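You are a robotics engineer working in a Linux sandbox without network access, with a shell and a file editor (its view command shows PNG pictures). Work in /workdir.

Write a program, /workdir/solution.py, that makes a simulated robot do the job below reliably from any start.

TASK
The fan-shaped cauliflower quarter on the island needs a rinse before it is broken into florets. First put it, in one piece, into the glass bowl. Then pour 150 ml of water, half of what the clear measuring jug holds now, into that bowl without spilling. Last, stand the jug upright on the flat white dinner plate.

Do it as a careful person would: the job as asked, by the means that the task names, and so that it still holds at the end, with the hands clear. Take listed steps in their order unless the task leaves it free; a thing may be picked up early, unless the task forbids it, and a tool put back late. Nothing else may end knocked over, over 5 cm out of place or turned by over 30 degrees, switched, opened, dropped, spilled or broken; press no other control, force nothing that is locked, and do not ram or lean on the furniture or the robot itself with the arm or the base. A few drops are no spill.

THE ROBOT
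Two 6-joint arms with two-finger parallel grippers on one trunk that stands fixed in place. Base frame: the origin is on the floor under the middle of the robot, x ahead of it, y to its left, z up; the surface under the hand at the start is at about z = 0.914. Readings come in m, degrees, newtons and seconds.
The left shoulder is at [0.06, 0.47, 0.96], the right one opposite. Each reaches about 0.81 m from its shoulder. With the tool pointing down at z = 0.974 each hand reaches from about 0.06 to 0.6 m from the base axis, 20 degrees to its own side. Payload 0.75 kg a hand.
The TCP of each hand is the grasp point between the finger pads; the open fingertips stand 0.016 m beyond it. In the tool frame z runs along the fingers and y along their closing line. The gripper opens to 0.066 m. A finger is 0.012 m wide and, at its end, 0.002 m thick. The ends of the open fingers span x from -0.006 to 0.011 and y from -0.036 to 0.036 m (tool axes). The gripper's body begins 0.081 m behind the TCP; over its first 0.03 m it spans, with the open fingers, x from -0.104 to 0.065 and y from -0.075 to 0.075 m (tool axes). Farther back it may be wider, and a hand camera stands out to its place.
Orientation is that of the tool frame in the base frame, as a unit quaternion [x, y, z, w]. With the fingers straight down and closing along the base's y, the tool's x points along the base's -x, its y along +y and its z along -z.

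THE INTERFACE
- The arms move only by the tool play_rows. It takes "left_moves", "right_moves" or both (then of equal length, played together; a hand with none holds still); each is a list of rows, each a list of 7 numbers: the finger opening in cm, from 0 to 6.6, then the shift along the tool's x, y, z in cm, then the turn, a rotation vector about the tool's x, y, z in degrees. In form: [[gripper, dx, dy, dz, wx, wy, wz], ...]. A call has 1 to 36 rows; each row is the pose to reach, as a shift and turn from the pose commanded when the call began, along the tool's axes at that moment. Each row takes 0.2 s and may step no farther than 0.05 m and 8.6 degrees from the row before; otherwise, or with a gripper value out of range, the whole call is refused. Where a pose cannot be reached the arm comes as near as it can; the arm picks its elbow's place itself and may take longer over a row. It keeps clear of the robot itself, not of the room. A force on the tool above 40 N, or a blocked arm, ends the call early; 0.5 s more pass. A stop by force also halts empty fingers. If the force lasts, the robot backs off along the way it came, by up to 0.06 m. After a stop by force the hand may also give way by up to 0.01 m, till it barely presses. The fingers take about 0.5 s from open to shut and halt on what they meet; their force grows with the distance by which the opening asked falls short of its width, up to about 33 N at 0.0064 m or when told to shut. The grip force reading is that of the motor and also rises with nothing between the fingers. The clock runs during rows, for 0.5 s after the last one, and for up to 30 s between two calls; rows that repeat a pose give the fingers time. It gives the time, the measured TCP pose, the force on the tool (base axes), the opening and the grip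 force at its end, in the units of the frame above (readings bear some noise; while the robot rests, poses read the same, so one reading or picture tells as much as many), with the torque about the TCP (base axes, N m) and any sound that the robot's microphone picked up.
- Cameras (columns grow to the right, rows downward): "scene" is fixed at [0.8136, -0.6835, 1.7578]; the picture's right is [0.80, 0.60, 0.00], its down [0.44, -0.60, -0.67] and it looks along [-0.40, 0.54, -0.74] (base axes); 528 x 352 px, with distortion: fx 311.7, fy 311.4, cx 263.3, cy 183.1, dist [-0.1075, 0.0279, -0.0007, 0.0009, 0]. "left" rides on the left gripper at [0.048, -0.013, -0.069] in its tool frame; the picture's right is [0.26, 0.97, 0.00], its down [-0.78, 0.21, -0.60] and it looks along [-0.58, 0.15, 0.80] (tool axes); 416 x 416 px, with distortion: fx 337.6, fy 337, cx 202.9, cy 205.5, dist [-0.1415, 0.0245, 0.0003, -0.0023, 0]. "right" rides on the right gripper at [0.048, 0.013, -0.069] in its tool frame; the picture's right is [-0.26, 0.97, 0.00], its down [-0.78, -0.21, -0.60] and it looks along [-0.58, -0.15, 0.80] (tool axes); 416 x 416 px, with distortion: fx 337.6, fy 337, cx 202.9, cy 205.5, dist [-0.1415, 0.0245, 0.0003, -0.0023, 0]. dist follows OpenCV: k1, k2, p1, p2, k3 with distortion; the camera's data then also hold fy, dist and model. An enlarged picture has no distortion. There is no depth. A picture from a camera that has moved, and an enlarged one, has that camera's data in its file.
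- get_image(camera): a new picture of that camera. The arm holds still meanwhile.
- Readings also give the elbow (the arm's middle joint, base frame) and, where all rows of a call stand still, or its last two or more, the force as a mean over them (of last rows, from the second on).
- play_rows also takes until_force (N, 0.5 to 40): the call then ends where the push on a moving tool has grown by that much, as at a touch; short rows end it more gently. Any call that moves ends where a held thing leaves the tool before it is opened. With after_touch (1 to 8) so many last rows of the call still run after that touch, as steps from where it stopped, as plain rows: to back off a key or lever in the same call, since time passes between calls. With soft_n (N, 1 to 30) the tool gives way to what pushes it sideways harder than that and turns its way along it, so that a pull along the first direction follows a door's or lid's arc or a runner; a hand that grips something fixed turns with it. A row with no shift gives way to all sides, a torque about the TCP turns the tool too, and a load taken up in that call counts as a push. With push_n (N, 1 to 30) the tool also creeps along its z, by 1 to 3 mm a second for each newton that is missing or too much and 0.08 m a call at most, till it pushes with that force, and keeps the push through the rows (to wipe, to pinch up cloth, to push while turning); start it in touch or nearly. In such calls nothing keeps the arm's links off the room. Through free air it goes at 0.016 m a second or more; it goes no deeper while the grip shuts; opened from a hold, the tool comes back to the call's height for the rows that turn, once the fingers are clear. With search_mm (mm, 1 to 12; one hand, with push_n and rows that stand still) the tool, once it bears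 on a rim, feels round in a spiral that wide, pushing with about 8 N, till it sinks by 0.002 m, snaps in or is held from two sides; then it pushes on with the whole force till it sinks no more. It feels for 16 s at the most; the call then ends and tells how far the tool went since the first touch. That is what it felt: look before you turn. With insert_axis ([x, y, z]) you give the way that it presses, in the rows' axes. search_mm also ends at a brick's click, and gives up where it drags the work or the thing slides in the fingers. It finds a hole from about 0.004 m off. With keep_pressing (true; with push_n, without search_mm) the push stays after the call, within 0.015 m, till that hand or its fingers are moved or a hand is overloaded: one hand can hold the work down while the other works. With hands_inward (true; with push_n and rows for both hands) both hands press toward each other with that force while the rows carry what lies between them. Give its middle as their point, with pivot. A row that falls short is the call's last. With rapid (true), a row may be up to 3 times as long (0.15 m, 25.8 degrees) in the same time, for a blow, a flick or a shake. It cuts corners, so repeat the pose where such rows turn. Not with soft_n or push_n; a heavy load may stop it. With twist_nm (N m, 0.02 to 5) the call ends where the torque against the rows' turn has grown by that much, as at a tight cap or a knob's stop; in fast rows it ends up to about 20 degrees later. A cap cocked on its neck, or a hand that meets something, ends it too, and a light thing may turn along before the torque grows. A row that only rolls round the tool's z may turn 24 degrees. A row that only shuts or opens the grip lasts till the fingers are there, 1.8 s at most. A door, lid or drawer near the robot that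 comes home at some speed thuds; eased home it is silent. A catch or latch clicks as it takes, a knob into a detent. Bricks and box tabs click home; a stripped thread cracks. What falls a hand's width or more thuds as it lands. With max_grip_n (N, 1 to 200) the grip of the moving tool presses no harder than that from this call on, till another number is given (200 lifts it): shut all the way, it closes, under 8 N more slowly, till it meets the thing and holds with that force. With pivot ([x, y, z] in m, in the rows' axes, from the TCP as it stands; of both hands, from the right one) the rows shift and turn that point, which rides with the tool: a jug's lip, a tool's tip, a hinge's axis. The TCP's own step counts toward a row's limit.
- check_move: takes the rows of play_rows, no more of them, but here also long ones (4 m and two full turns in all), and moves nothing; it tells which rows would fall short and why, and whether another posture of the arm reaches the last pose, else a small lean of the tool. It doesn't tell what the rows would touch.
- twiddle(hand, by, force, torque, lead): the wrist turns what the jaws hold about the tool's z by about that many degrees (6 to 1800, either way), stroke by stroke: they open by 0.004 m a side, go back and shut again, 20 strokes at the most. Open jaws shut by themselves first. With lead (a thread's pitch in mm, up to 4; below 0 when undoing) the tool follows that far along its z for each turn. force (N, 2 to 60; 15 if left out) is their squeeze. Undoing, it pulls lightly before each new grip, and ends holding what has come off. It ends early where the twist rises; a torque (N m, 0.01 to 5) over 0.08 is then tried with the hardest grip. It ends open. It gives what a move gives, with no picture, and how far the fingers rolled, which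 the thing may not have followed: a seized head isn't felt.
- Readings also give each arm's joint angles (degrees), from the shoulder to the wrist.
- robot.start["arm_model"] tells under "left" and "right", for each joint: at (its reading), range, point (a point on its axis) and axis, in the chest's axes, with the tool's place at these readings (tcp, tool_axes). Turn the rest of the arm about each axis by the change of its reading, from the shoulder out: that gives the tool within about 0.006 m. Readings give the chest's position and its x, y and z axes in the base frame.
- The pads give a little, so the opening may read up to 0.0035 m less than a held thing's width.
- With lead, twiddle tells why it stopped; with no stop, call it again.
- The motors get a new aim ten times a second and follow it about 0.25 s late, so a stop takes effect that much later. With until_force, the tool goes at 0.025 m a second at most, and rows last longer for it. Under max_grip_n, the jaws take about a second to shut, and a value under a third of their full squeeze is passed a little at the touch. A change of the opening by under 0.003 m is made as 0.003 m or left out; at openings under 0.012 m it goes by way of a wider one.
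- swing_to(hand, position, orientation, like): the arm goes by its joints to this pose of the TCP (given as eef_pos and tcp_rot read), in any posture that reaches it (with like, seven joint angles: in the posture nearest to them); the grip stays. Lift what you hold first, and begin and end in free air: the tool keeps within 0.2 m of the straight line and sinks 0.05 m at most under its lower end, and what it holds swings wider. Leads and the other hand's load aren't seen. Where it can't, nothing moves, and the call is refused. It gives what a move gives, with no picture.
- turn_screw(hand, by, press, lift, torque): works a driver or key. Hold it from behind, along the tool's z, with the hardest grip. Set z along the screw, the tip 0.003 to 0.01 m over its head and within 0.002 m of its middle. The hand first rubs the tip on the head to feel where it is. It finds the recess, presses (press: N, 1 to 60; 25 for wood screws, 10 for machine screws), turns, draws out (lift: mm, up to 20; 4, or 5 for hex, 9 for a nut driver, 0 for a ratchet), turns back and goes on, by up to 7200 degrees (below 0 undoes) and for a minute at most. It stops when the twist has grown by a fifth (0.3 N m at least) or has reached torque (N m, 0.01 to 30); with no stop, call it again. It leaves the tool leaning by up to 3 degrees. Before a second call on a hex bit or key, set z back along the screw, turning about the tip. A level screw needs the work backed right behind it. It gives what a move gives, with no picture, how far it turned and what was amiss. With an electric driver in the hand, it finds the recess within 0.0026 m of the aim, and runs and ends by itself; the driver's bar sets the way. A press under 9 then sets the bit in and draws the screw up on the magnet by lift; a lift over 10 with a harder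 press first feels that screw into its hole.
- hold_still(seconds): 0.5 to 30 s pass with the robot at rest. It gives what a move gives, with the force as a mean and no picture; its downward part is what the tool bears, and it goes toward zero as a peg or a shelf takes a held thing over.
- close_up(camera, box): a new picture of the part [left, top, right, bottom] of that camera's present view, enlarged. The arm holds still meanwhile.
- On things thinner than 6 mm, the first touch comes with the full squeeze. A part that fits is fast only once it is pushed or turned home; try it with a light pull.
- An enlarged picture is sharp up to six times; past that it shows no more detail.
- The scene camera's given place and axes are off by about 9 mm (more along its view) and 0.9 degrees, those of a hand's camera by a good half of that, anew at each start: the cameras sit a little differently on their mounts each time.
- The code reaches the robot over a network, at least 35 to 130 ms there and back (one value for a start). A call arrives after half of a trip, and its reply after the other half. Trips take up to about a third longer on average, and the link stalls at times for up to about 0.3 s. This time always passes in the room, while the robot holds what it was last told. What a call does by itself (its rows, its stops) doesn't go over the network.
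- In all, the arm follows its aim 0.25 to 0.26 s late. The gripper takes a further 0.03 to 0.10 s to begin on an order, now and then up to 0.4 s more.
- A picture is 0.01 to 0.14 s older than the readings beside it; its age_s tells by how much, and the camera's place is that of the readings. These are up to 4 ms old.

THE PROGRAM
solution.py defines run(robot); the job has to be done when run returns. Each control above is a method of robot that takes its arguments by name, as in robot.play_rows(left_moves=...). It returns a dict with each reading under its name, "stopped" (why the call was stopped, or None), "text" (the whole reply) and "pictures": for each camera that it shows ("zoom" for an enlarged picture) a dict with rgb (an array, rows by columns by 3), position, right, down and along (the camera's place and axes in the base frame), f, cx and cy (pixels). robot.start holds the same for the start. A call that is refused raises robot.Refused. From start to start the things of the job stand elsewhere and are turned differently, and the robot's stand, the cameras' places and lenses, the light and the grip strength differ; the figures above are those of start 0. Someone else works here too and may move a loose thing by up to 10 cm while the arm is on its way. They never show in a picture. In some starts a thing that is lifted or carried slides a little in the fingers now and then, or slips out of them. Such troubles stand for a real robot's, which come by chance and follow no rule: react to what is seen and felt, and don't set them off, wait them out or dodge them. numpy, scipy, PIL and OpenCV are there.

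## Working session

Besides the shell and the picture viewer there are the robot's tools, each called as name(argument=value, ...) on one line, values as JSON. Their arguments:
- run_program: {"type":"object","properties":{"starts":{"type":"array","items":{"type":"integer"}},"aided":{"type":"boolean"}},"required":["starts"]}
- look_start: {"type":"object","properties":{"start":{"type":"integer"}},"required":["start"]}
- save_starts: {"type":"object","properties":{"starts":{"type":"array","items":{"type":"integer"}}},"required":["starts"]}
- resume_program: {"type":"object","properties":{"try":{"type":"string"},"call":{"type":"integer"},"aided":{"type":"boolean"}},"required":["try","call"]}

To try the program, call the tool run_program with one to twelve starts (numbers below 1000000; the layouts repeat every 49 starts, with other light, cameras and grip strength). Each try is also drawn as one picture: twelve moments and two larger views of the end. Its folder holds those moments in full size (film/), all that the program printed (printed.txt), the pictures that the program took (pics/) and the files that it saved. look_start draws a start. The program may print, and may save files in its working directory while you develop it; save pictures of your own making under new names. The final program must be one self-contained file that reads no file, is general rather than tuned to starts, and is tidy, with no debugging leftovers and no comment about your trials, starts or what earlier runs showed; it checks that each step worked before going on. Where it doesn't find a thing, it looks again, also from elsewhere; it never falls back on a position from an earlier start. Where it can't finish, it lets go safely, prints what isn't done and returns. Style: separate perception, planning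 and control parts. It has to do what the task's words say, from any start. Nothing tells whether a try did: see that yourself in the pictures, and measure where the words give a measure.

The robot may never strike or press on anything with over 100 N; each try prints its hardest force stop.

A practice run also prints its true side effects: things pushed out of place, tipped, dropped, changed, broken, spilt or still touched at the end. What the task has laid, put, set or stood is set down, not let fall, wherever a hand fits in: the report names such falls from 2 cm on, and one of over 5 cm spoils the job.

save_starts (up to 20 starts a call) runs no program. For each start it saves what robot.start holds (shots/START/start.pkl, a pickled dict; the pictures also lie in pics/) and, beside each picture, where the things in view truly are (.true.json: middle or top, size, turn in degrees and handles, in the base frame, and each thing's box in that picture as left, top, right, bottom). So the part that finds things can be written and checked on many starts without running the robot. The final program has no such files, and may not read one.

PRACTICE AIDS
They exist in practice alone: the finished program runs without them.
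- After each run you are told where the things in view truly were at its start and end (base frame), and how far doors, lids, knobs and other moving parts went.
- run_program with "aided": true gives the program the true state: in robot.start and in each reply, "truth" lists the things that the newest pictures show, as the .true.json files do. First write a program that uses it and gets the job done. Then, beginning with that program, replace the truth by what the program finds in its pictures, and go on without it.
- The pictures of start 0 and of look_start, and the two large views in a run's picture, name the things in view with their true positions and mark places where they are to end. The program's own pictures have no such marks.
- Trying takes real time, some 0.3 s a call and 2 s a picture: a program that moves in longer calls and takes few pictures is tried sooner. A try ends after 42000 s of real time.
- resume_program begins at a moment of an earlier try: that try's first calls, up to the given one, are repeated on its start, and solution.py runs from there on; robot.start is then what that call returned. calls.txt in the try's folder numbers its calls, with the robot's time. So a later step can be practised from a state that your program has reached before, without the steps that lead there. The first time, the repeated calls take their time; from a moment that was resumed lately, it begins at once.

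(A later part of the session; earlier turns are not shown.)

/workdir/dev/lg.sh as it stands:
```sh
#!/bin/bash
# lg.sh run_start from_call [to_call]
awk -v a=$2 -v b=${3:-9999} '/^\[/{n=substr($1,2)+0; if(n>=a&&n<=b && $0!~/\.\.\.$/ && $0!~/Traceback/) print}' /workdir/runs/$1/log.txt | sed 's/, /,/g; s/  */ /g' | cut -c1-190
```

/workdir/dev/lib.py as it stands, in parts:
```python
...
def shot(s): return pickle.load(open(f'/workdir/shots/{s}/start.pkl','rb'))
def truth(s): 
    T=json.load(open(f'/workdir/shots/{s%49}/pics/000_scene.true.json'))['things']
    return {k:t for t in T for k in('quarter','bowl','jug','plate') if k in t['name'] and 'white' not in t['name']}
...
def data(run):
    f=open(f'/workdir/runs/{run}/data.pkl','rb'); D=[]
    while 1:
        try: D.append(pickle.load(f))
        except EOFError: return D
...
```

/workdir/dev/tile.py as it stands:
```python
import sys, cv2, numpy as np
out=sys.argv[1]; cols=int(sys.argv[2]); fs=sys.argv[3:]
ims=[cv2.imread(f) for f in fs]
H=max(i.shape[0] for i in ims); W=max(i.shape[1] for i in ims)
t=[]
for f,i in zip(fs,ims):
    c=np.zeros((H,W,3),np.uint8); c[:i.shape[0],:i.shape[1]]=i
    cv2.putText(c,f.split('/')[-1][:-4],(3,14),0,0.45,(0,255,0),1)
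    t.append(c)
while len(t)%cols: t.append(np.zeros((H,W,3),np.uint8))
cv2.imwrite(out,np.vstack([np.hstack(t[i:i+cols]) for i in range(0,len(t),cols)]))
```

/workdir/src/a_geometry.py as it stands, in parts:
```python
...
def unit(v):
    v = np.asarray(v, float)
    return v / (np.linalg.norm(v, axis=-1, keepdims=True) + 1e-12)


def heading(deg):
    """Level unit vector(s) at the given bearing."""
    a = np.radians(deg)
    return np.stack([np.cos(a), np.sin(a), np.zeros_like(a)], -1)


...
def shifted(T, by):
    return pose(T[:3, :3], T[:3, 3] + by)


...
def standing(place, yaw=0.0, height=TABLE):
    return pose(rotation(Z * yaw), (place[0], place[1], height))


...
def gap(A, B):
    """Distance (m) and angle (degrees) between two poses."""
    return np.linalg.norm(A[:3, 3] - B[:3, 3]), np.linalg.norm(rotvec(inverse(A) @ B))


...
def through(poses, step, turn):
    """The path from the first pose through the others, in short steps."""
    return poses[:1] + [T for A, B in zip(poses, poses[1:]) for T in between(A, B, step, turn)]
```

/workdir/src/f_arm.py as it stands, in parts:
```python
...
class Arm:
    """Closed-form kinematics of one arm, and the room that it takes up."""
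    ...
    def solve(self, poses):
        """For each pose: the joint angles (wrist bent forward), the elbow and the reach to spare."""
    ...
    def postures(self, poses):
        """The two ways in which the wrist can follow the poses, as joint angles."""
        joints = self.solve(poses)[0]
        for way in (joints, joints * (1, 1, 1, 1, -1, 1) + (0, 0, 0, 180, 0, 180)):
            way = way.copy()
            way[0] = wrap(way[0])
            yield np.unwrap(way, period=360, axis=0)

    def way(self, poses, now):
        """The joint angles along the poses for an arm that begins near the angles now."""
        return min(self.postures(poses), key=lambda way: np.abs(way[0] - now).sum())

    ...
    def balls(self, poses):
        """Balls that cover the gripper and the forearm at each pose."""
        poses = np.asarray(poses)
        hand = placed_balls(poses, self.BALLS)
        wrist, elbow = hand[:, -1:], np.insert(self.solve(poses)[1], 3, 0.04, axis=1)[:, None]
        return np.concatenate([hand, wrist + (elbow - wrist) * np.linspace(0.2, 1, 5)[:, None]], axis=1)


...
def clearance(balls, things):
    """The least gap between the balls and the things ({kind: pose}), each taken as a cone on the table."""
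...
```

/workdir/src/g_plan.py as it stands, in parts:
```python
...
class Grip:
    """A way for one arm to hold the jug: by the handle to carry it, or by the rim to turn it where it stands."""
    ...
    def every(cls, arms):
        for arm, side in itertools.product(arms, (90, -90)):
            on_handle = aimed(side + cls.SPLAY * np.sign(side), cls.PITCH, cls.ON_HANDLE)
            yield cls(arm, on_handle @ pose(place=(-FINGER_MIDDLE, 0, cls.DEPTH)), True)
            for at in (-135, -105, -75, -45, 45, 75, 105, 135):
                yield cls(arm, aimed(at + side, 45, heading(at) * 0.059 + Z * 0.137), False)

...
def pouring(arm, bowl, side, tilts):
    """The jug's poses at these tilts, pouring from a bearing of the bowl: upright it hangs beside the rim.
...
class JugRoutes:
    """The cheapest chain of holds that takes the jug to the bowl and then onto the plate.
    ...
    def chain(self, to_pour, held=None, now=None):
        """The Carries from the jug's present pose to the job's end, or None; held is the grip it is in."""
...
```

run_program(starts=[22,47,44], aided=true)

```text
start 22: the program ran to its end; ended at 189 s after 137 calls; force stops 0; side effects: none; picture: runs/032_start22/film.png
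truly, at the start (base frame, m): cored cauliflower quarter middle [0.556, 0.381, 0.976], turned -90.0 degrees; glass bowl middle [0.509, 0.215, 0.961], turned -90.0 degrees; measuring jug middle [0.427, -0.035, 0.986], turned 170.0 degrees; dinner plate middle [0.46, -0.27, 0.926], turned -90.0 degrees; cauliflower leaf middle [0.519, 0.335, 0.943], turned -90.0 degrees; cauliflower floret middle [0.537, 0.347, 0.954], turned -90.0 degrees; cauliflower floret middle [0.519, 0.366, 0.943], turned -90.0 degrees; cauliflower floret middle [0.515, 0.406, 0.947], turned -90.0 degrees; cauliflower floret middle [0.53, 0.431, 0.968], turned -90.0 degrees; cauliflower floret middle [0.585, 0.363, 0.968], turned -90.0 degrees; cauliflower floret middle [0.575, 0.379, 0.942], turned -90.0 degrees
truly, at the end (base frame, m): cored cauliflower quarter middle [0.556, 0.381, 0.976], turned -90.0 degrees; glass bowl middle [0.509, 0.215, 0.961], turned -90.0 degrees; measuring jug middle [0.445, -0.012, 0.986], turned 140.0 degrees; dinner plate middle [0.46, -0.27, 0.926], turned -90.0 degrees; cauliflower leaf middle [0.519, 0.335, 0.943], turned -90.0 degrees; cauliflower floret middle [0.537, 0.347, 0.954], turned -90.0 degrees; cauliflower floret middle [0.519, 0.366, 0.943], turned -90.0 degrees; cauliflower floret middle [0.515, 0.406, 0.947], turned -90.0 degrees; cauliflower floret middle [0.53, 0.431, 0.968], turned -90.0 degrees; cauliflower floret middle [0.585, 0.363, 0.968], turned -90.0 degrees; cauliflower floret middle [0.575, 0.379, 0.942], turned -90.0 degrees
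[69] sweep p8 z0.085 -20:0.0/170>164 -16:0.0/164>164 -12:0.0/164>164 -8:0.0/163>161 -4:0.0/161>160 0:0.0/160>155 4:0.0/155>155 8:0.0/155>149 12:0.0/149>149 16:0.0/149>149 20:0.0/149>147 24:0.0/147>141
[132] sweep p30 z0.075 -20:8.3/141>141 -16:9.1/141>141 -12:9.6/141>141 -8:9.9/141>140 -4:9.6/140>140 0:9.6/140>140 4:9.6/140>139 8:8.8/139>139 12:6.8/139>139 16:6.5/139>140 20:6.5/139>140 24:6.8/140>140

start 47: the program ran to its end; ended at 474 s after 154 calls; force stops 0; side effects: none; picture: runs/032_start47/film.png
truly, at the start (base frame, m): cored cauliflower quarter middle [0.656, 0.381, 0.976], turned -90.0 degrees; glass bowl middle [0.609, 0.215, 0.961], turned -90.0 degrees; measuring jug middle [0.49, -0.017, 0.986], turned 162.0 degrees; dinner plate middle [0.52, -0.312, 0.926], turned -92.0 degrees; cauliflower floret middle [0.63, 0.431, 0.968], turned -90.0 degrees; cauliflower floret middle [0.615, 0.406, 0.947], turned -90.0 degrees; cauliflower floret middle [0.619, 0.366, 0.943], turned -90.0 degrees; cauliflower floret middle [0.637, 0.347, 0.954], turned -90.0 degrees; cauliflower floret middle [0.66, 0.416, 0.947], turned -90.0 degrees; cauliflower floret middle [0.675, 0.379, 0.942], turned -90.0 degrees; cauliflower floret middle [0.685, 0.363, 0.968], turned -90.0 degrees
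truly, at the end (base frame, m): cored cauliflower quarter middle [0.656, 0.381, 0.976], turned -90.0 degrees; glass bowl middle [0.609, 0.215, 0.961], turned -90.0 degrees; measuring jug middle [0.474, -0.033, 0.986], turned 126.0 degrees; dinner plate middle [0.52, -0.312, 0.926], turned -92.0 degrees; cauliflower floret middle [0.63, 0.431, 0.968], turned -90.0 degrees; cauliflower floret middle [0.615, 0.406, 0.947], turned -90.0 degrees; cauliflower floret middle [0.619, 0.366, 0.943], turned -90.0 degrees; cauliflower floret middle [0.637, 0.347, 0.954], turned -90.0 degrees; cauliflower floret middle [0.66, 0.416, 0.947], turned -90.0 degrees; cauliflower floret middle [0.675, 0.379, 0.942], turned -90.0 degrees; cauliflower floret middle [0.685, 0.363, 0.968], turned -90.0 degrees
[53] p30 z0.094 d-0.007 g16.1 w9.7 t0/1 y0 d[7,0,1] | w9.7 t7/1 y-8 d[12,13,-6] | w9.2 t5/0 y-8 d[10,12,-4] | w9.0 t41/36 y-10 d[9,16,-12] | w9.0 t10/0 y-9 d[10,17,-7]
[102] p30 z0.106 d-0.003 g15.9 w10.1 t1/0 y-2 d[3,-1,3] | w10.8 t8/0 y-8 d[8,11,-5] | w10.3 t7/0 y-5 d[7,5,-6] | w9.9 t38/34 y-4 d[1,2,-2] | w10.1 t7/0 y-4 d[6,2,-5]
[147] p10 z0.108 d-0.003 g20.6 w9.9 t0/1 y0 d[8,2,0] | w13.1 t11/0 y-13 d[18,20,-17] | w9.9 t4/0 y-4 d[9,7,-6] | w9.9 t38/35 y-6 d[6,6,-9] | w9.9 t4/0 y-5 d[9,6,-5]

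start 44: the program ran to its end; ended at 551 s after 167 calls; force stops 0; side effects: none; picture: runs/032_start44/film.png
truly, at the start (base frame, m): cored cauliflower quarter middle [0.506, 0.331, 0.976], turned -90.0 degrees; glass bowl middle [0.517, 0.156, 0.961], turned 92.0 degrees; measuring jug middle [0.436, -0.047, 0.986], turned -178.0 degrees; dinner plate middle [0.41, -0.32, 0.926], turned -90.0 degrees; cauliflower floret middle [0.48, 0.381, 0.968], turned -90.0 degrees; cauliflower floret middle [0.465, 0.356, 0.947], turned -90.0 degrees; cauliflower floret middle [0.469, 0.316, 0.943], turned -90.0 degrees; cauliflower floret middle [0.487, 0.297, 0.954], turned -90.0 degrees; cauliflower floret middle [0.535, 0.313, 0.968], turned -90.0 degrees
truly, at the end (base frame, m): cored cauliflower quarter middle [0.506, 0.331, 0.976], turned -90.0 degrees; glass bowl middle [0.517, 0.156, 0.961], turned 92.0 degrees; measuring jug middle [0.443, -0.063, 0.986], turned 144.0 degrees; dinner plate middle [0.41, -0.32, 0.926], turned -90.0 degrees; cauliflower floret middle [0.48, 0.381, 0.968], turned -90.0 degrees; cauliflower floret middle [0.465, 0.356, 0.947], turned -90.0 degrees; cauliflower floret middle [0.469, 0.316, 0.943], turned -90.0 degrees; cauliflower floret middle [0.487, 0.297, 0.954], turned -90.0 degrees; cauliflower leaf middle [0.469, 0.285, 0.943], turned -90.0 degrees; cauliflower floret middle [0.535, 0.313, 0.968], turned -90.0 degrees
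[59] p45 z0.088 d-0.004 g16.7 w10.7 t1/0 y2 d[-4,8,0] | w10.4 t11/0 y-8 d[1,21,-11] | w10.3 t11/0 y-7 d[1,21,-11] | w10.3 t46/36 y-8 d[5,21,-8] | w10.3 t11/0 y-7 d[1,20,-11]
[110] p45 z0.1 d-0.004 g15.3 w9.7 t0/0 y-5 d[-8,2,2] | w10.0 t6/1 y-10 d[-5,9,-8] | w9.8 t7/0 y-10 d[-5,9,-8] | w9.8 t42/35 y-13 d[-8,9,2] | w9.8 t7/0 y-10 d[-5,10,-7]
[160] p10 z0.094 d-0.003 g17.3 w7.0 t3/1 y-8 d[3,9,3] | w7.1 t7/0 y-12 d[7,18,-2] | w7.0 t7/0 y-11 d[7,16,0] | w6.5 t39/35 y-12 d[16,11,1] | w6.6 t5/0 y-9 d[6,11,0]
```

```bash
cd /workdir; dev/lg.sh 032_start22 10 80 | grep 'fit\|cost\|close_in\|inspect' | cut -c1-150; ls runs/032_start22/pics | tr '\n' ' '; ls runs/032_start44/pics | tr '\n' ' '
```

```text
[10] fit 010s Jug 0.70 [0.453,-0.039,0.918] yaw 168 tilt 0.3 d [0,0,4] [-0.3,-0.1,0.1]
[10] cost 0.027559398172212323 [ 41.59098938 5.39581878 132.79741716 -42.93816326 -47.7996036
[13] fit 013r Jug 0.64 [0.433,-0.024,0.917] yaw 164 tilt 3.6 d [-20,15,3] [3.0,2.0,-3.9]
[14] fit 014s Jug 0.70 [0.453,-0.038,0.917] yaw 168 tilt 0.2 d [-1,1,3] [-0.2,-0.1,0.0]
[14] inspect err [-5,8] -2 from [-116,-40,-114] 69 ([0.427,-0.035,0.986],170.0,0,0.914)
[18] fit 018r Jug 0.51 [0.454,-0.054,0.92] yaw 167 tilt 2.4 d [25,-24,9] [-1.0,-0.7,2.4]
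[18] close_in ok t=20 w=0.066 g=0.0 err=[0,0,0] F=12 q=[49.0,5.0,136.0,-27.0,-48.0,20.0] ([0.427,-0.035,0.986],170.0,0,0.914)
[75] fit 075s Jug 0.70 [0.44,-0.02,0.918] yaw 140 tilt 0.4 d [6,10,4] [-0.2,-0.3,-28.4]
[75] cost 0.04791626815014176 [ 69.4966285 9.33898831 111.77784697 -86.24928267 22.05403678
[78] fit 078r Jug 0.64 [0.438,-0.017,0.913] yaw 140 tilt 3.2 d [-2,3,-1] [2.5,2.0,-0.1]
[79] fit 079s Jug 0.70 [0.439,-0.019,0.918] yaw 140 tilt 0.3 d [0,0,4] [-0.2,-0.2,0.0]
[79] inspect err [1,1] -1 from [-68,-34,-164] 47 ([0.435,-0.019,0.986],141.0,0,0.914)
000_left.json 000_left.png 000_right.json 000_right.png 000_scene.json 000_scene.png 001_scene.json 001_scene.png 002_zoom.json 002_zoom.png 003_scene.json 003_scene.png 004_zoom.json 004_zoom.png 005_scene.json 005_scene.png 006_zoom.json 006_zoom.png 007_scene.json 007_scene.png 008_zoom.json 008_zoom.png 009_scene.json 009_scene.png 010_zoom.json 010_zoom.png 013_right.json 013_right.png 014_zoom.json 014_zoom.png 019_right.json 019_right.png 030_right.json 030_right.png 043_right.json 043_right.png 052_right.json 052_right.png 061_right.json 061_right.png 070_right.json 070_right.png 083_right.json 083_right.png 091_zoom.json 091_zoom.png 094_right.json 094_right.png 095_zoom.json 095_zoom.png 100_right.json 100_right.png 110_right.json 110_right.png 119_right.json 119_right.png 128_right.json 128_right.png 139_right.json 139_right.png 147_right.json 147_right.png 157_right.json 157_right.png 000_left.json 000_left.png 000_right.json 000_right.png 000_scene.json 000_scene.png 001_scene.json 001_scene.png 002_zoom.json 002_zoom.png 003_scene.json 003_scene.png 004_zoom.json 004_zoom.png 005_scene.json 005_scene.png 006_zoom.json 006_zoom.png 007_scene.json 007_scene.png 008_zoom.json 008_zoom.png 009_scene.json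 009_scene.png 010_zoom.json 010_zoom.png 013_right.json 013_right.png 014_zoom.json 014_zoom.png 018_right.json 018_right.png 028_right.json 028_right.png 032_right.json 032_right.png 081_right.json 081_right.png 082_zoom.json 082_zoom.png 091_zoom.json 091_zoom.png 094_right.json 094_right.png 095_zoom.json 095_zoom.png 098_right.json 098_right.png 108_right.json 108_right.png 113_right.json 113_right.png 142_right.json 142_right.png 143_zoom.json 143_zoom.png 151_zoom.json 151_zoom.png 154_right.json 154_right.png 155_zoom.json 155_zoom.png 160_right.json 160_right.png 168_right.json 168_right.png 172_right.json 172_right.png 197_right.json 197_right.png 198_zoom.json 198_zoom.png 
```

```bash
cd /workdir && r=runs/032_start22; python3 dev/tile.py view/a.png 5 $r/o018r.jpg $r/pics/{019,043,110,119,128,139,147}_right.png runs/032_start44/pics/{028,168}_right.png && python3 -c "
import cv2;i=cv2.imread('view/a.png');cv2.imwrite('view/a.png',cv2.resize(i,None,fx=.75,fy=.75,interpolation=cv2.INTER_AREA))"
```

```text
(no output)
```

View /workdir/view/a.png

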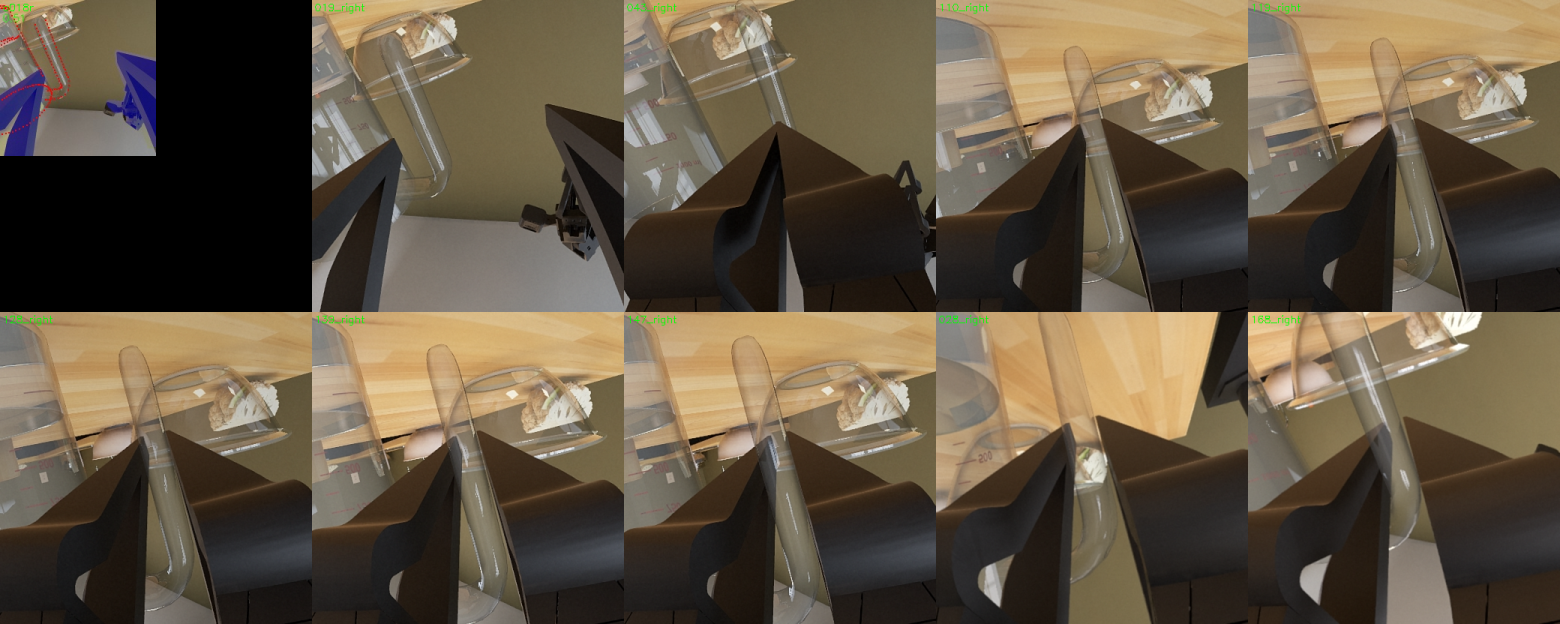

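```bash
cd /workdir && cat > /tmp/a.py <<'EOF'
exec(open('dev/lib.py').read())
D=data('031_start47'); st=shot(47); arm=Arm('left',st); print(arm.low,arm.high)
for d in D:
    if 107<=d['n']<=156 and d['side']=='left':
        w=[p[0] for p in arm.postures([d['goal']])]
        print(d['n'],d['q'].round(),'goal',w[0].round()[3:], 'err',((d['pose']-d['goal'])[:3,3]*1000).round(),round(gap(d['pose'],d['goal'])[1],1),d['w'], d['trail'][:,3:].round(1).ravel() if d['n'] in(116,127,133,141) else '')
print([d['text'][:400] for d in D if d['n']==133])
EOF
python3 /tmp/a.py
```

```text
[-175. -104.    2. -175. -105. -175.] [175.  70. 178. 175. 126. 175.]
107 [ 37.  27.  80.  66.  59. -96.] goal [ 66.  59. -95.] err [-0.  0. -1.] 0.9 0.0099 
108 [ 38.  21.  75.  61.  60. -88.] goal [ 61.  60. -90.] err [-3.  1.  9.] 0.8 0.0108 
109 [ 37.  22.  74.  61.  61. -90.] goal [ 61.  60. -90.] err [0. 0. 6.] 0.4 0.0108 
110 [ 37.  22.  75.  61.  60. -90.] goal [ 61.  60. -90.] err [1. 0. 0.] 0.1 0.0108 
111 [ 37.  22.  75.  62.  60. -90.] goal [ 61.  60. -90.] err [-1.  1. -3.] 0.2 0.0108 
112 [ 38.  22.  75.  61.  60. -90.] goal [ 61.  60. -90.] err [-1.  0. -3.] 0.6 0.0108 
113 [ 65.  11.  94. -59.  31.  63.] goal [-60.  31.  64.] err [-1. -2.  2.] 1.3 0.0124 
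114 [ 65.  11.  94. -60.  32.  64.] goal [-60.  31.  64.] err [-1. -1.  1.] 0.3 0.0124 
115 [ 65.  11.  94. -61.  32.  64.] goal [-60.  31.  64.] err [-0.  0. -2.] 0.2 0.0124 
116 [ 65.  11.  94. -59.  32.  64.] goal [-60.  31.  64.] err [-1.  1. -4.] 1.5 0.0124 [-0.8 -0.2 -1.1  0.7 -0.2 -1.1]
120 [ 64.   8. 103. -78.  24.  71.] goal [-79.  23.  72.] err [ 0. -0. -3.] 0.6 0.0124 
121 [ 35.   0.  90.  51.  30. -21.] goal [ 51.  30. -20.] err [-1. -0.  1.] 0.3 0.0099 
122 [ 25.   4.  85.  66.  42. -20.] goal [ 67.  41. -19.] err [ 1.  1. -0.] 1.0 0.0097 
124 [ 64.   7. 103. -79.  23.  72.] goal [-79.  23.  72.] err [-1. -0. -2.] 0.4 0.0108 
125 [ 64.   7. 103. -80.  23.  73.] goal [-79.  23.  72.] err [3. 1. 1.] 0.6 0.0108 
126 [ 64.   7. 103. -77.  24.  71.] goal [-79.  23.  72.] err [-0.  1. -2.] 1.2 0.0108 
127 [ 64.   7. 104. -80.  23.  73.] goal [-79.  23.  72.] err [-1.  0. -1.] 0.2 0.0108 [-1.3 -0.2 -0.7 -1.3 -0.1 -0.7]
131 [  57.   -6.  120. -134.    3.  122.] goal [  99.   32. -121.] err [ 44. -72.  -3.] 18.6 0.011 
132 [  55.   -6.  120. -141.    1.  132.] goal [ 83.  69. -56.] err [ -73. -110. -123.] 50.4 0.011 
133 [  50.  -12.  119. -171.  -10.  166.] goal [ 83.  69. -56.] err [-56. -66. -97.] 48.2 0.011 [-7.  -0.2 -0.7 -7.   7.   7. ]
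134 [ 48. -12. 119. -87. -12.  73.] goal [ 83.  69. -56.] err [-69. -90. -62.] 50.0 0.0113 
135 [  48.  -12.  119. -145.   -9.  141.] goal [ 83.  69. -56.] err [-55. -69. -89.] 45.2 0.0117 
136 [  40.  -14.  113. -127.  -23.  138.] goal [ 87.  77. -38.] err [-80. -67. -74.] 45.9 0.011 
138 [  58.   -8.  121. -176.   -5.  172.] goal [  99.   32. -121.] err [ 19. -66.  -8.] 20.8 0.0108 
139 [  58.   -8.  121. -175.   -5.  171.] goal [  99.   32. -121.] err [ 18. -66. -10.] 20.7 0.0108 
140 [  58.   -8.  121. -175.   -4.  171.] goal [  99.   32. -121.] err [ 18. -66. -11.] 20.7 0.0108 
141 [  58.   -8.  121. -175.   -4.  171.] goal [  99.   32. -121.] err [ 19. -66. -11.] 20.7 0.0108 [-4.1 -7.  -7.   7.  -7.   7. ]
145 [  58.   -8.  121. -175.   -4.  171.] goal [ 123.   23. -141.] err [  5. -60. -12.] 17.3 0.0108 
146 [  28.    9.   71. -129.  -58.  170.] goal [ 78.  60. -50.] err [ 41. -65.  21.] 17.2 0.0099 
147 [  30.    1.   85. -118.  -50.  156.] goal [ 78.  60. -50.] err [  0. -72.  26.] 8.6 0.0099 
148 [  30.    1.   85. -118.  -50.  156.] goal [ 78.  60. -50.] err [  0. -72.  26.] 8.6 0.0099 
149 [  30.    1.   85. -118.  -50.  156.] goal [ 78.  60. -50.] err [ -0. -72.  26.] 8.5 0.0099 
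150 [  23.    6.   74. -113.  -59.  170.] goal [ 79.  69. -31.] err [-13. -64.  46.] 6.0 0.0097 
152 [  58.  -10.  119. -174.   -4.  168.] goal [ 123.   23. -141.] err [  9. -62.  22.] 12.7 0.0099 
153 [  58.  -10.  119. -175.   -4.  168.] goal [ 123.   23. -141.] err [  8. -62.  21.] 12.6 0.0101 
154 [  58.  -10.  119. -175.   -4.  168.] goal [ 123.   23. -141.] err [  8. -62.  21.] 12.6 0.0101 
155 [  58.  -10.  120. -175.   -4.  168.] goal [ 123.   23. -141.] err [  8. -62.  21.] 12.6 0.0101 
['time: 244.3\nleft_eef_pos: [0.3533, 0.1149, 1.0928]\nleft_tcp_rot: [0.398, 0.749, -0.212, 0.486]\nleft_contact_force: [0.3, -1.7, -16.1]\nleft_wrist_torque: [-0.57, 0.07, 0.08]\nleft_gripper_width: 0.011\nleft_grip_force: 21.4\nleft_joint angles: [49.8, -12.4, 0.0, 118.9, -170.9, -9.7, 165.8]\nleft_elbow: [0.056, 0.4749, 1.266]\nright_eef_pos: [0.2997, -0.469, 1.1586]\nright_tcp_rot: [0.001, 1.0, 0.003, -0.']
```

```bash
cd /workdir && cat > dev/t_pitch.py <<'EOF'
exec(open('dev/lib.py').read())
import time
st=shot(0); arms=[Arm(h,st) for h in('left','right')]
Grip.PITCH=int(sys.argv[1]); Grip.ON_HANDLE[2]=.1
grips=list(Grip.every(arms)); rows=[]
for s in range(49):
    t=truth(s); q=t['quarter']['centre']; j=t['jug']
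    W={Bowl:standing(t['bowl']['centre']),Plate:standing(t['plate']['centre']),Block:standing((q[0]+.291,q[1]-.53)),Jug:standing(np.array(j['centre'])-.012*heading(j['yaw']),j['yaw'])}
    tab=np.float32([(q[0]-.235,q[1]+.12),(q[0]-.235,-1),(1.2,-1),(1.2,q[1]+.12)])
    R=JugRoutes(grips,[g.price for g in grips],W,tab,W[Jug],np.array(shot(s)['pictures']['scene']['position'])); C=R.chain(True)
    if not C: print(s,'NONE'); continue
    sp=[];q5=[];q5p=[]
    for c in C:
        if c.grip.carries:
            P=[J@c.grip.tool for J in through(c.path,.01,2)]; sp.append(c.grip.arm.solve(P)[2].min()); q5.append(np.abs(c.grip.arm.solve(P)[0][:,4]).min())
            if c.side is not None:
                P=[J@c.grip.tool for J in pouring(c.grip.arm,W[Bowl],c.side,range(0,72,2))]; sp.append(c.grip.arm.solve(P)[2].min()); q5p.append(np.abs(c.grip.arm.solve(P)[0][:,4]).min())
    rows.append((len(C),sum(not c.grip.carries for c in C),min(sp)*1000,min(q5),min(q5p),sum(c.side is not None and c.grip.arm.side=='right' for c in C)))
r=np.array(rows); print(sys.argv[1],'holds',r[:,0].mean().round(2),'rims',r[:,1].mean().round(2),'right pours',r[:,5].sum()); 
for k,n in ((2,'spare'),(3,'q5 carry'),(4,'q5 pour')): print('  ',n,np.percentile(r[:,k],[0,5,10,25,50]).round())
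EOF
(python3 dev/t_pitch.py 30 & python3 dev/t_pitch.py 38; wait; python3 dev/t_pitch.py 45)
```

```text
30 holds 4.22 rims 0.73 right pours 2.0
   spare [ 47.  58.  63.  86. 103.]
   q5 carry [10. 11. 12. 13. 15.]
   q5 pour [21. 24. 25. 25. 25.]
20 NONE
38 holds 4.42 rims 0.85 right pours 0.0
   spare [24. 55. 61. 78. 94.]
   q5 carry [15. 18. 18. 20. 21.]
   q5 pour [32. 33. 34. 35. 35.]
14 NONE
20 NONE
28 NONE
45 holds 4.48 rims 0.98 right pours 0.0
   spare [27. 42. 53. 69. 80.]
   q5 carry [25. 26. 28. 30. 32.]
   q5 pour [41. 42. 42. 43. 44.]
```

```bash
cd /workdir && cat > /tmp/a.py <<'EOF'
exec(open('dev/lib.py').read())
D=data('031_start0'); st=shot(0); arm=Arm('right',st)
for d in D:
    if 86<=d['n']<=100 and d['side']=='right': print(d['n'],d['q'].round(),d['pose'][:3,3], 'err',((d['pose']-d['goal'])[:3,3]*1000).round(),round(gap(d['pose'],d['goal'])[1],1),d['w']); last=d
W={Bowl:standing((.48,.135)),Plate:standing((.424,-.378)),Block:standing((.556+.291,.331-.53)),Jug:standing((.364,-.062),-145)}
T=last['pose']; b=arm.balls([T]); print(clearance(b,W), arm.solve([T]))
for up in (0.04,.08,.12,.16):
    A=shifted(T, up * (Z - 0.4 * unit((T[:3, 3] - arm.shoulder) * (1, 1, 0)))); P=through([T,A],.02,5); print(up,arm.solve(P)[2].min(),arm.way(P,last['q'])[-1].round(),clearance(arm.balls(P),W))
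EOF
python3 /tmp/a.py
```

```text
86 [ 33.  21.  70.  44.  98. -98.] [ 0.346 -0.116  1.075] err [ 1. -0.  0.] 0.4 0.0499
87 [  37.   20.   76.   44.   92. -100.] [ 0.327 -0.099  1.05 ] err [-1. -0. -1.] 0.2 0.0499
88 [  37.   20.   76.   44.   92. -100.] [ 0.325 -0.098  1.05 ] err [-3. -0. -1.] 0.3 0.0043
89 [ 65.   7.  95. -22.  38.  32.] [ 0.321 -0.016  1.049] err [-55. -21.  -4.] 60.7 0.0039
90 [ 71.  42.  38. -45.  94.  81.] [0.375 0.005 1.051] err [-1. -0. -2.] 0.5 0.0039
91 [ 71.  42.  38. -45.  94.  81.] [0.375 0.005 1.051] err [-1. -0. -2.] 0.5 0.0035
92 [ 71.  42.  38. -45.  94.  81.] [0.375 0.005 1.051] err [-1. -0. -3.] 0.4 0.0503
93 [ 72.  43.  34. -45.  97.  79.] [0.36  0.008 1.066] err [ 36. -10. -40.] 0.7 0.0503
94 [ 74.  45.  28. -46. 101.  77.] [0.345 0.013 1.078] err [ 21.  -5. -28.] 0.8 0.0503
95 [ 76.  50.  14. -48. 108.  72.] [0.329 0.017 1.093] err [  5.  -1. -13.] 1.0 0.0503
96 [ 76.  50.  18. -48. 108.  73.] [0.324 0.02  1.075] err [ -0.   2. -31.] 3.1 0.0503
97 [ 76.  50.  15. -48. 109.  72.] [0.322 0.018 1.09 ] err [ -2.  -1. -16.] 1.7 0.0659
99 [ 76.  50.  14. -48. 109.  72.] [0.322 0.018 1.09 ] err [ -2.  -1. -16.] 1.6 0.0659
0.020617677727733385 (array([[ 76.404,  50.413,  14.379, -47.906, 109.111,  71.879]]), array([[ 0.123, -0.208,  1.105]]), array([0.]))
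0.04 -0.005475742785513549 [ 77.  48.  12. -50. 113.  68.] 0.020617677727733385
0.08 -0.014116784454797693 [ 77.  44.  12. -51. 116.  65.] 0.020617677727733385
0.12 -0.025584833043860944 [ 78.  40.  12. -53. 118.  62.] 0.020617677727733385
0.16 -0.03972927082416666 [ 78.  36.  12. -55. 121.  59.] 0.020617677727733385
```

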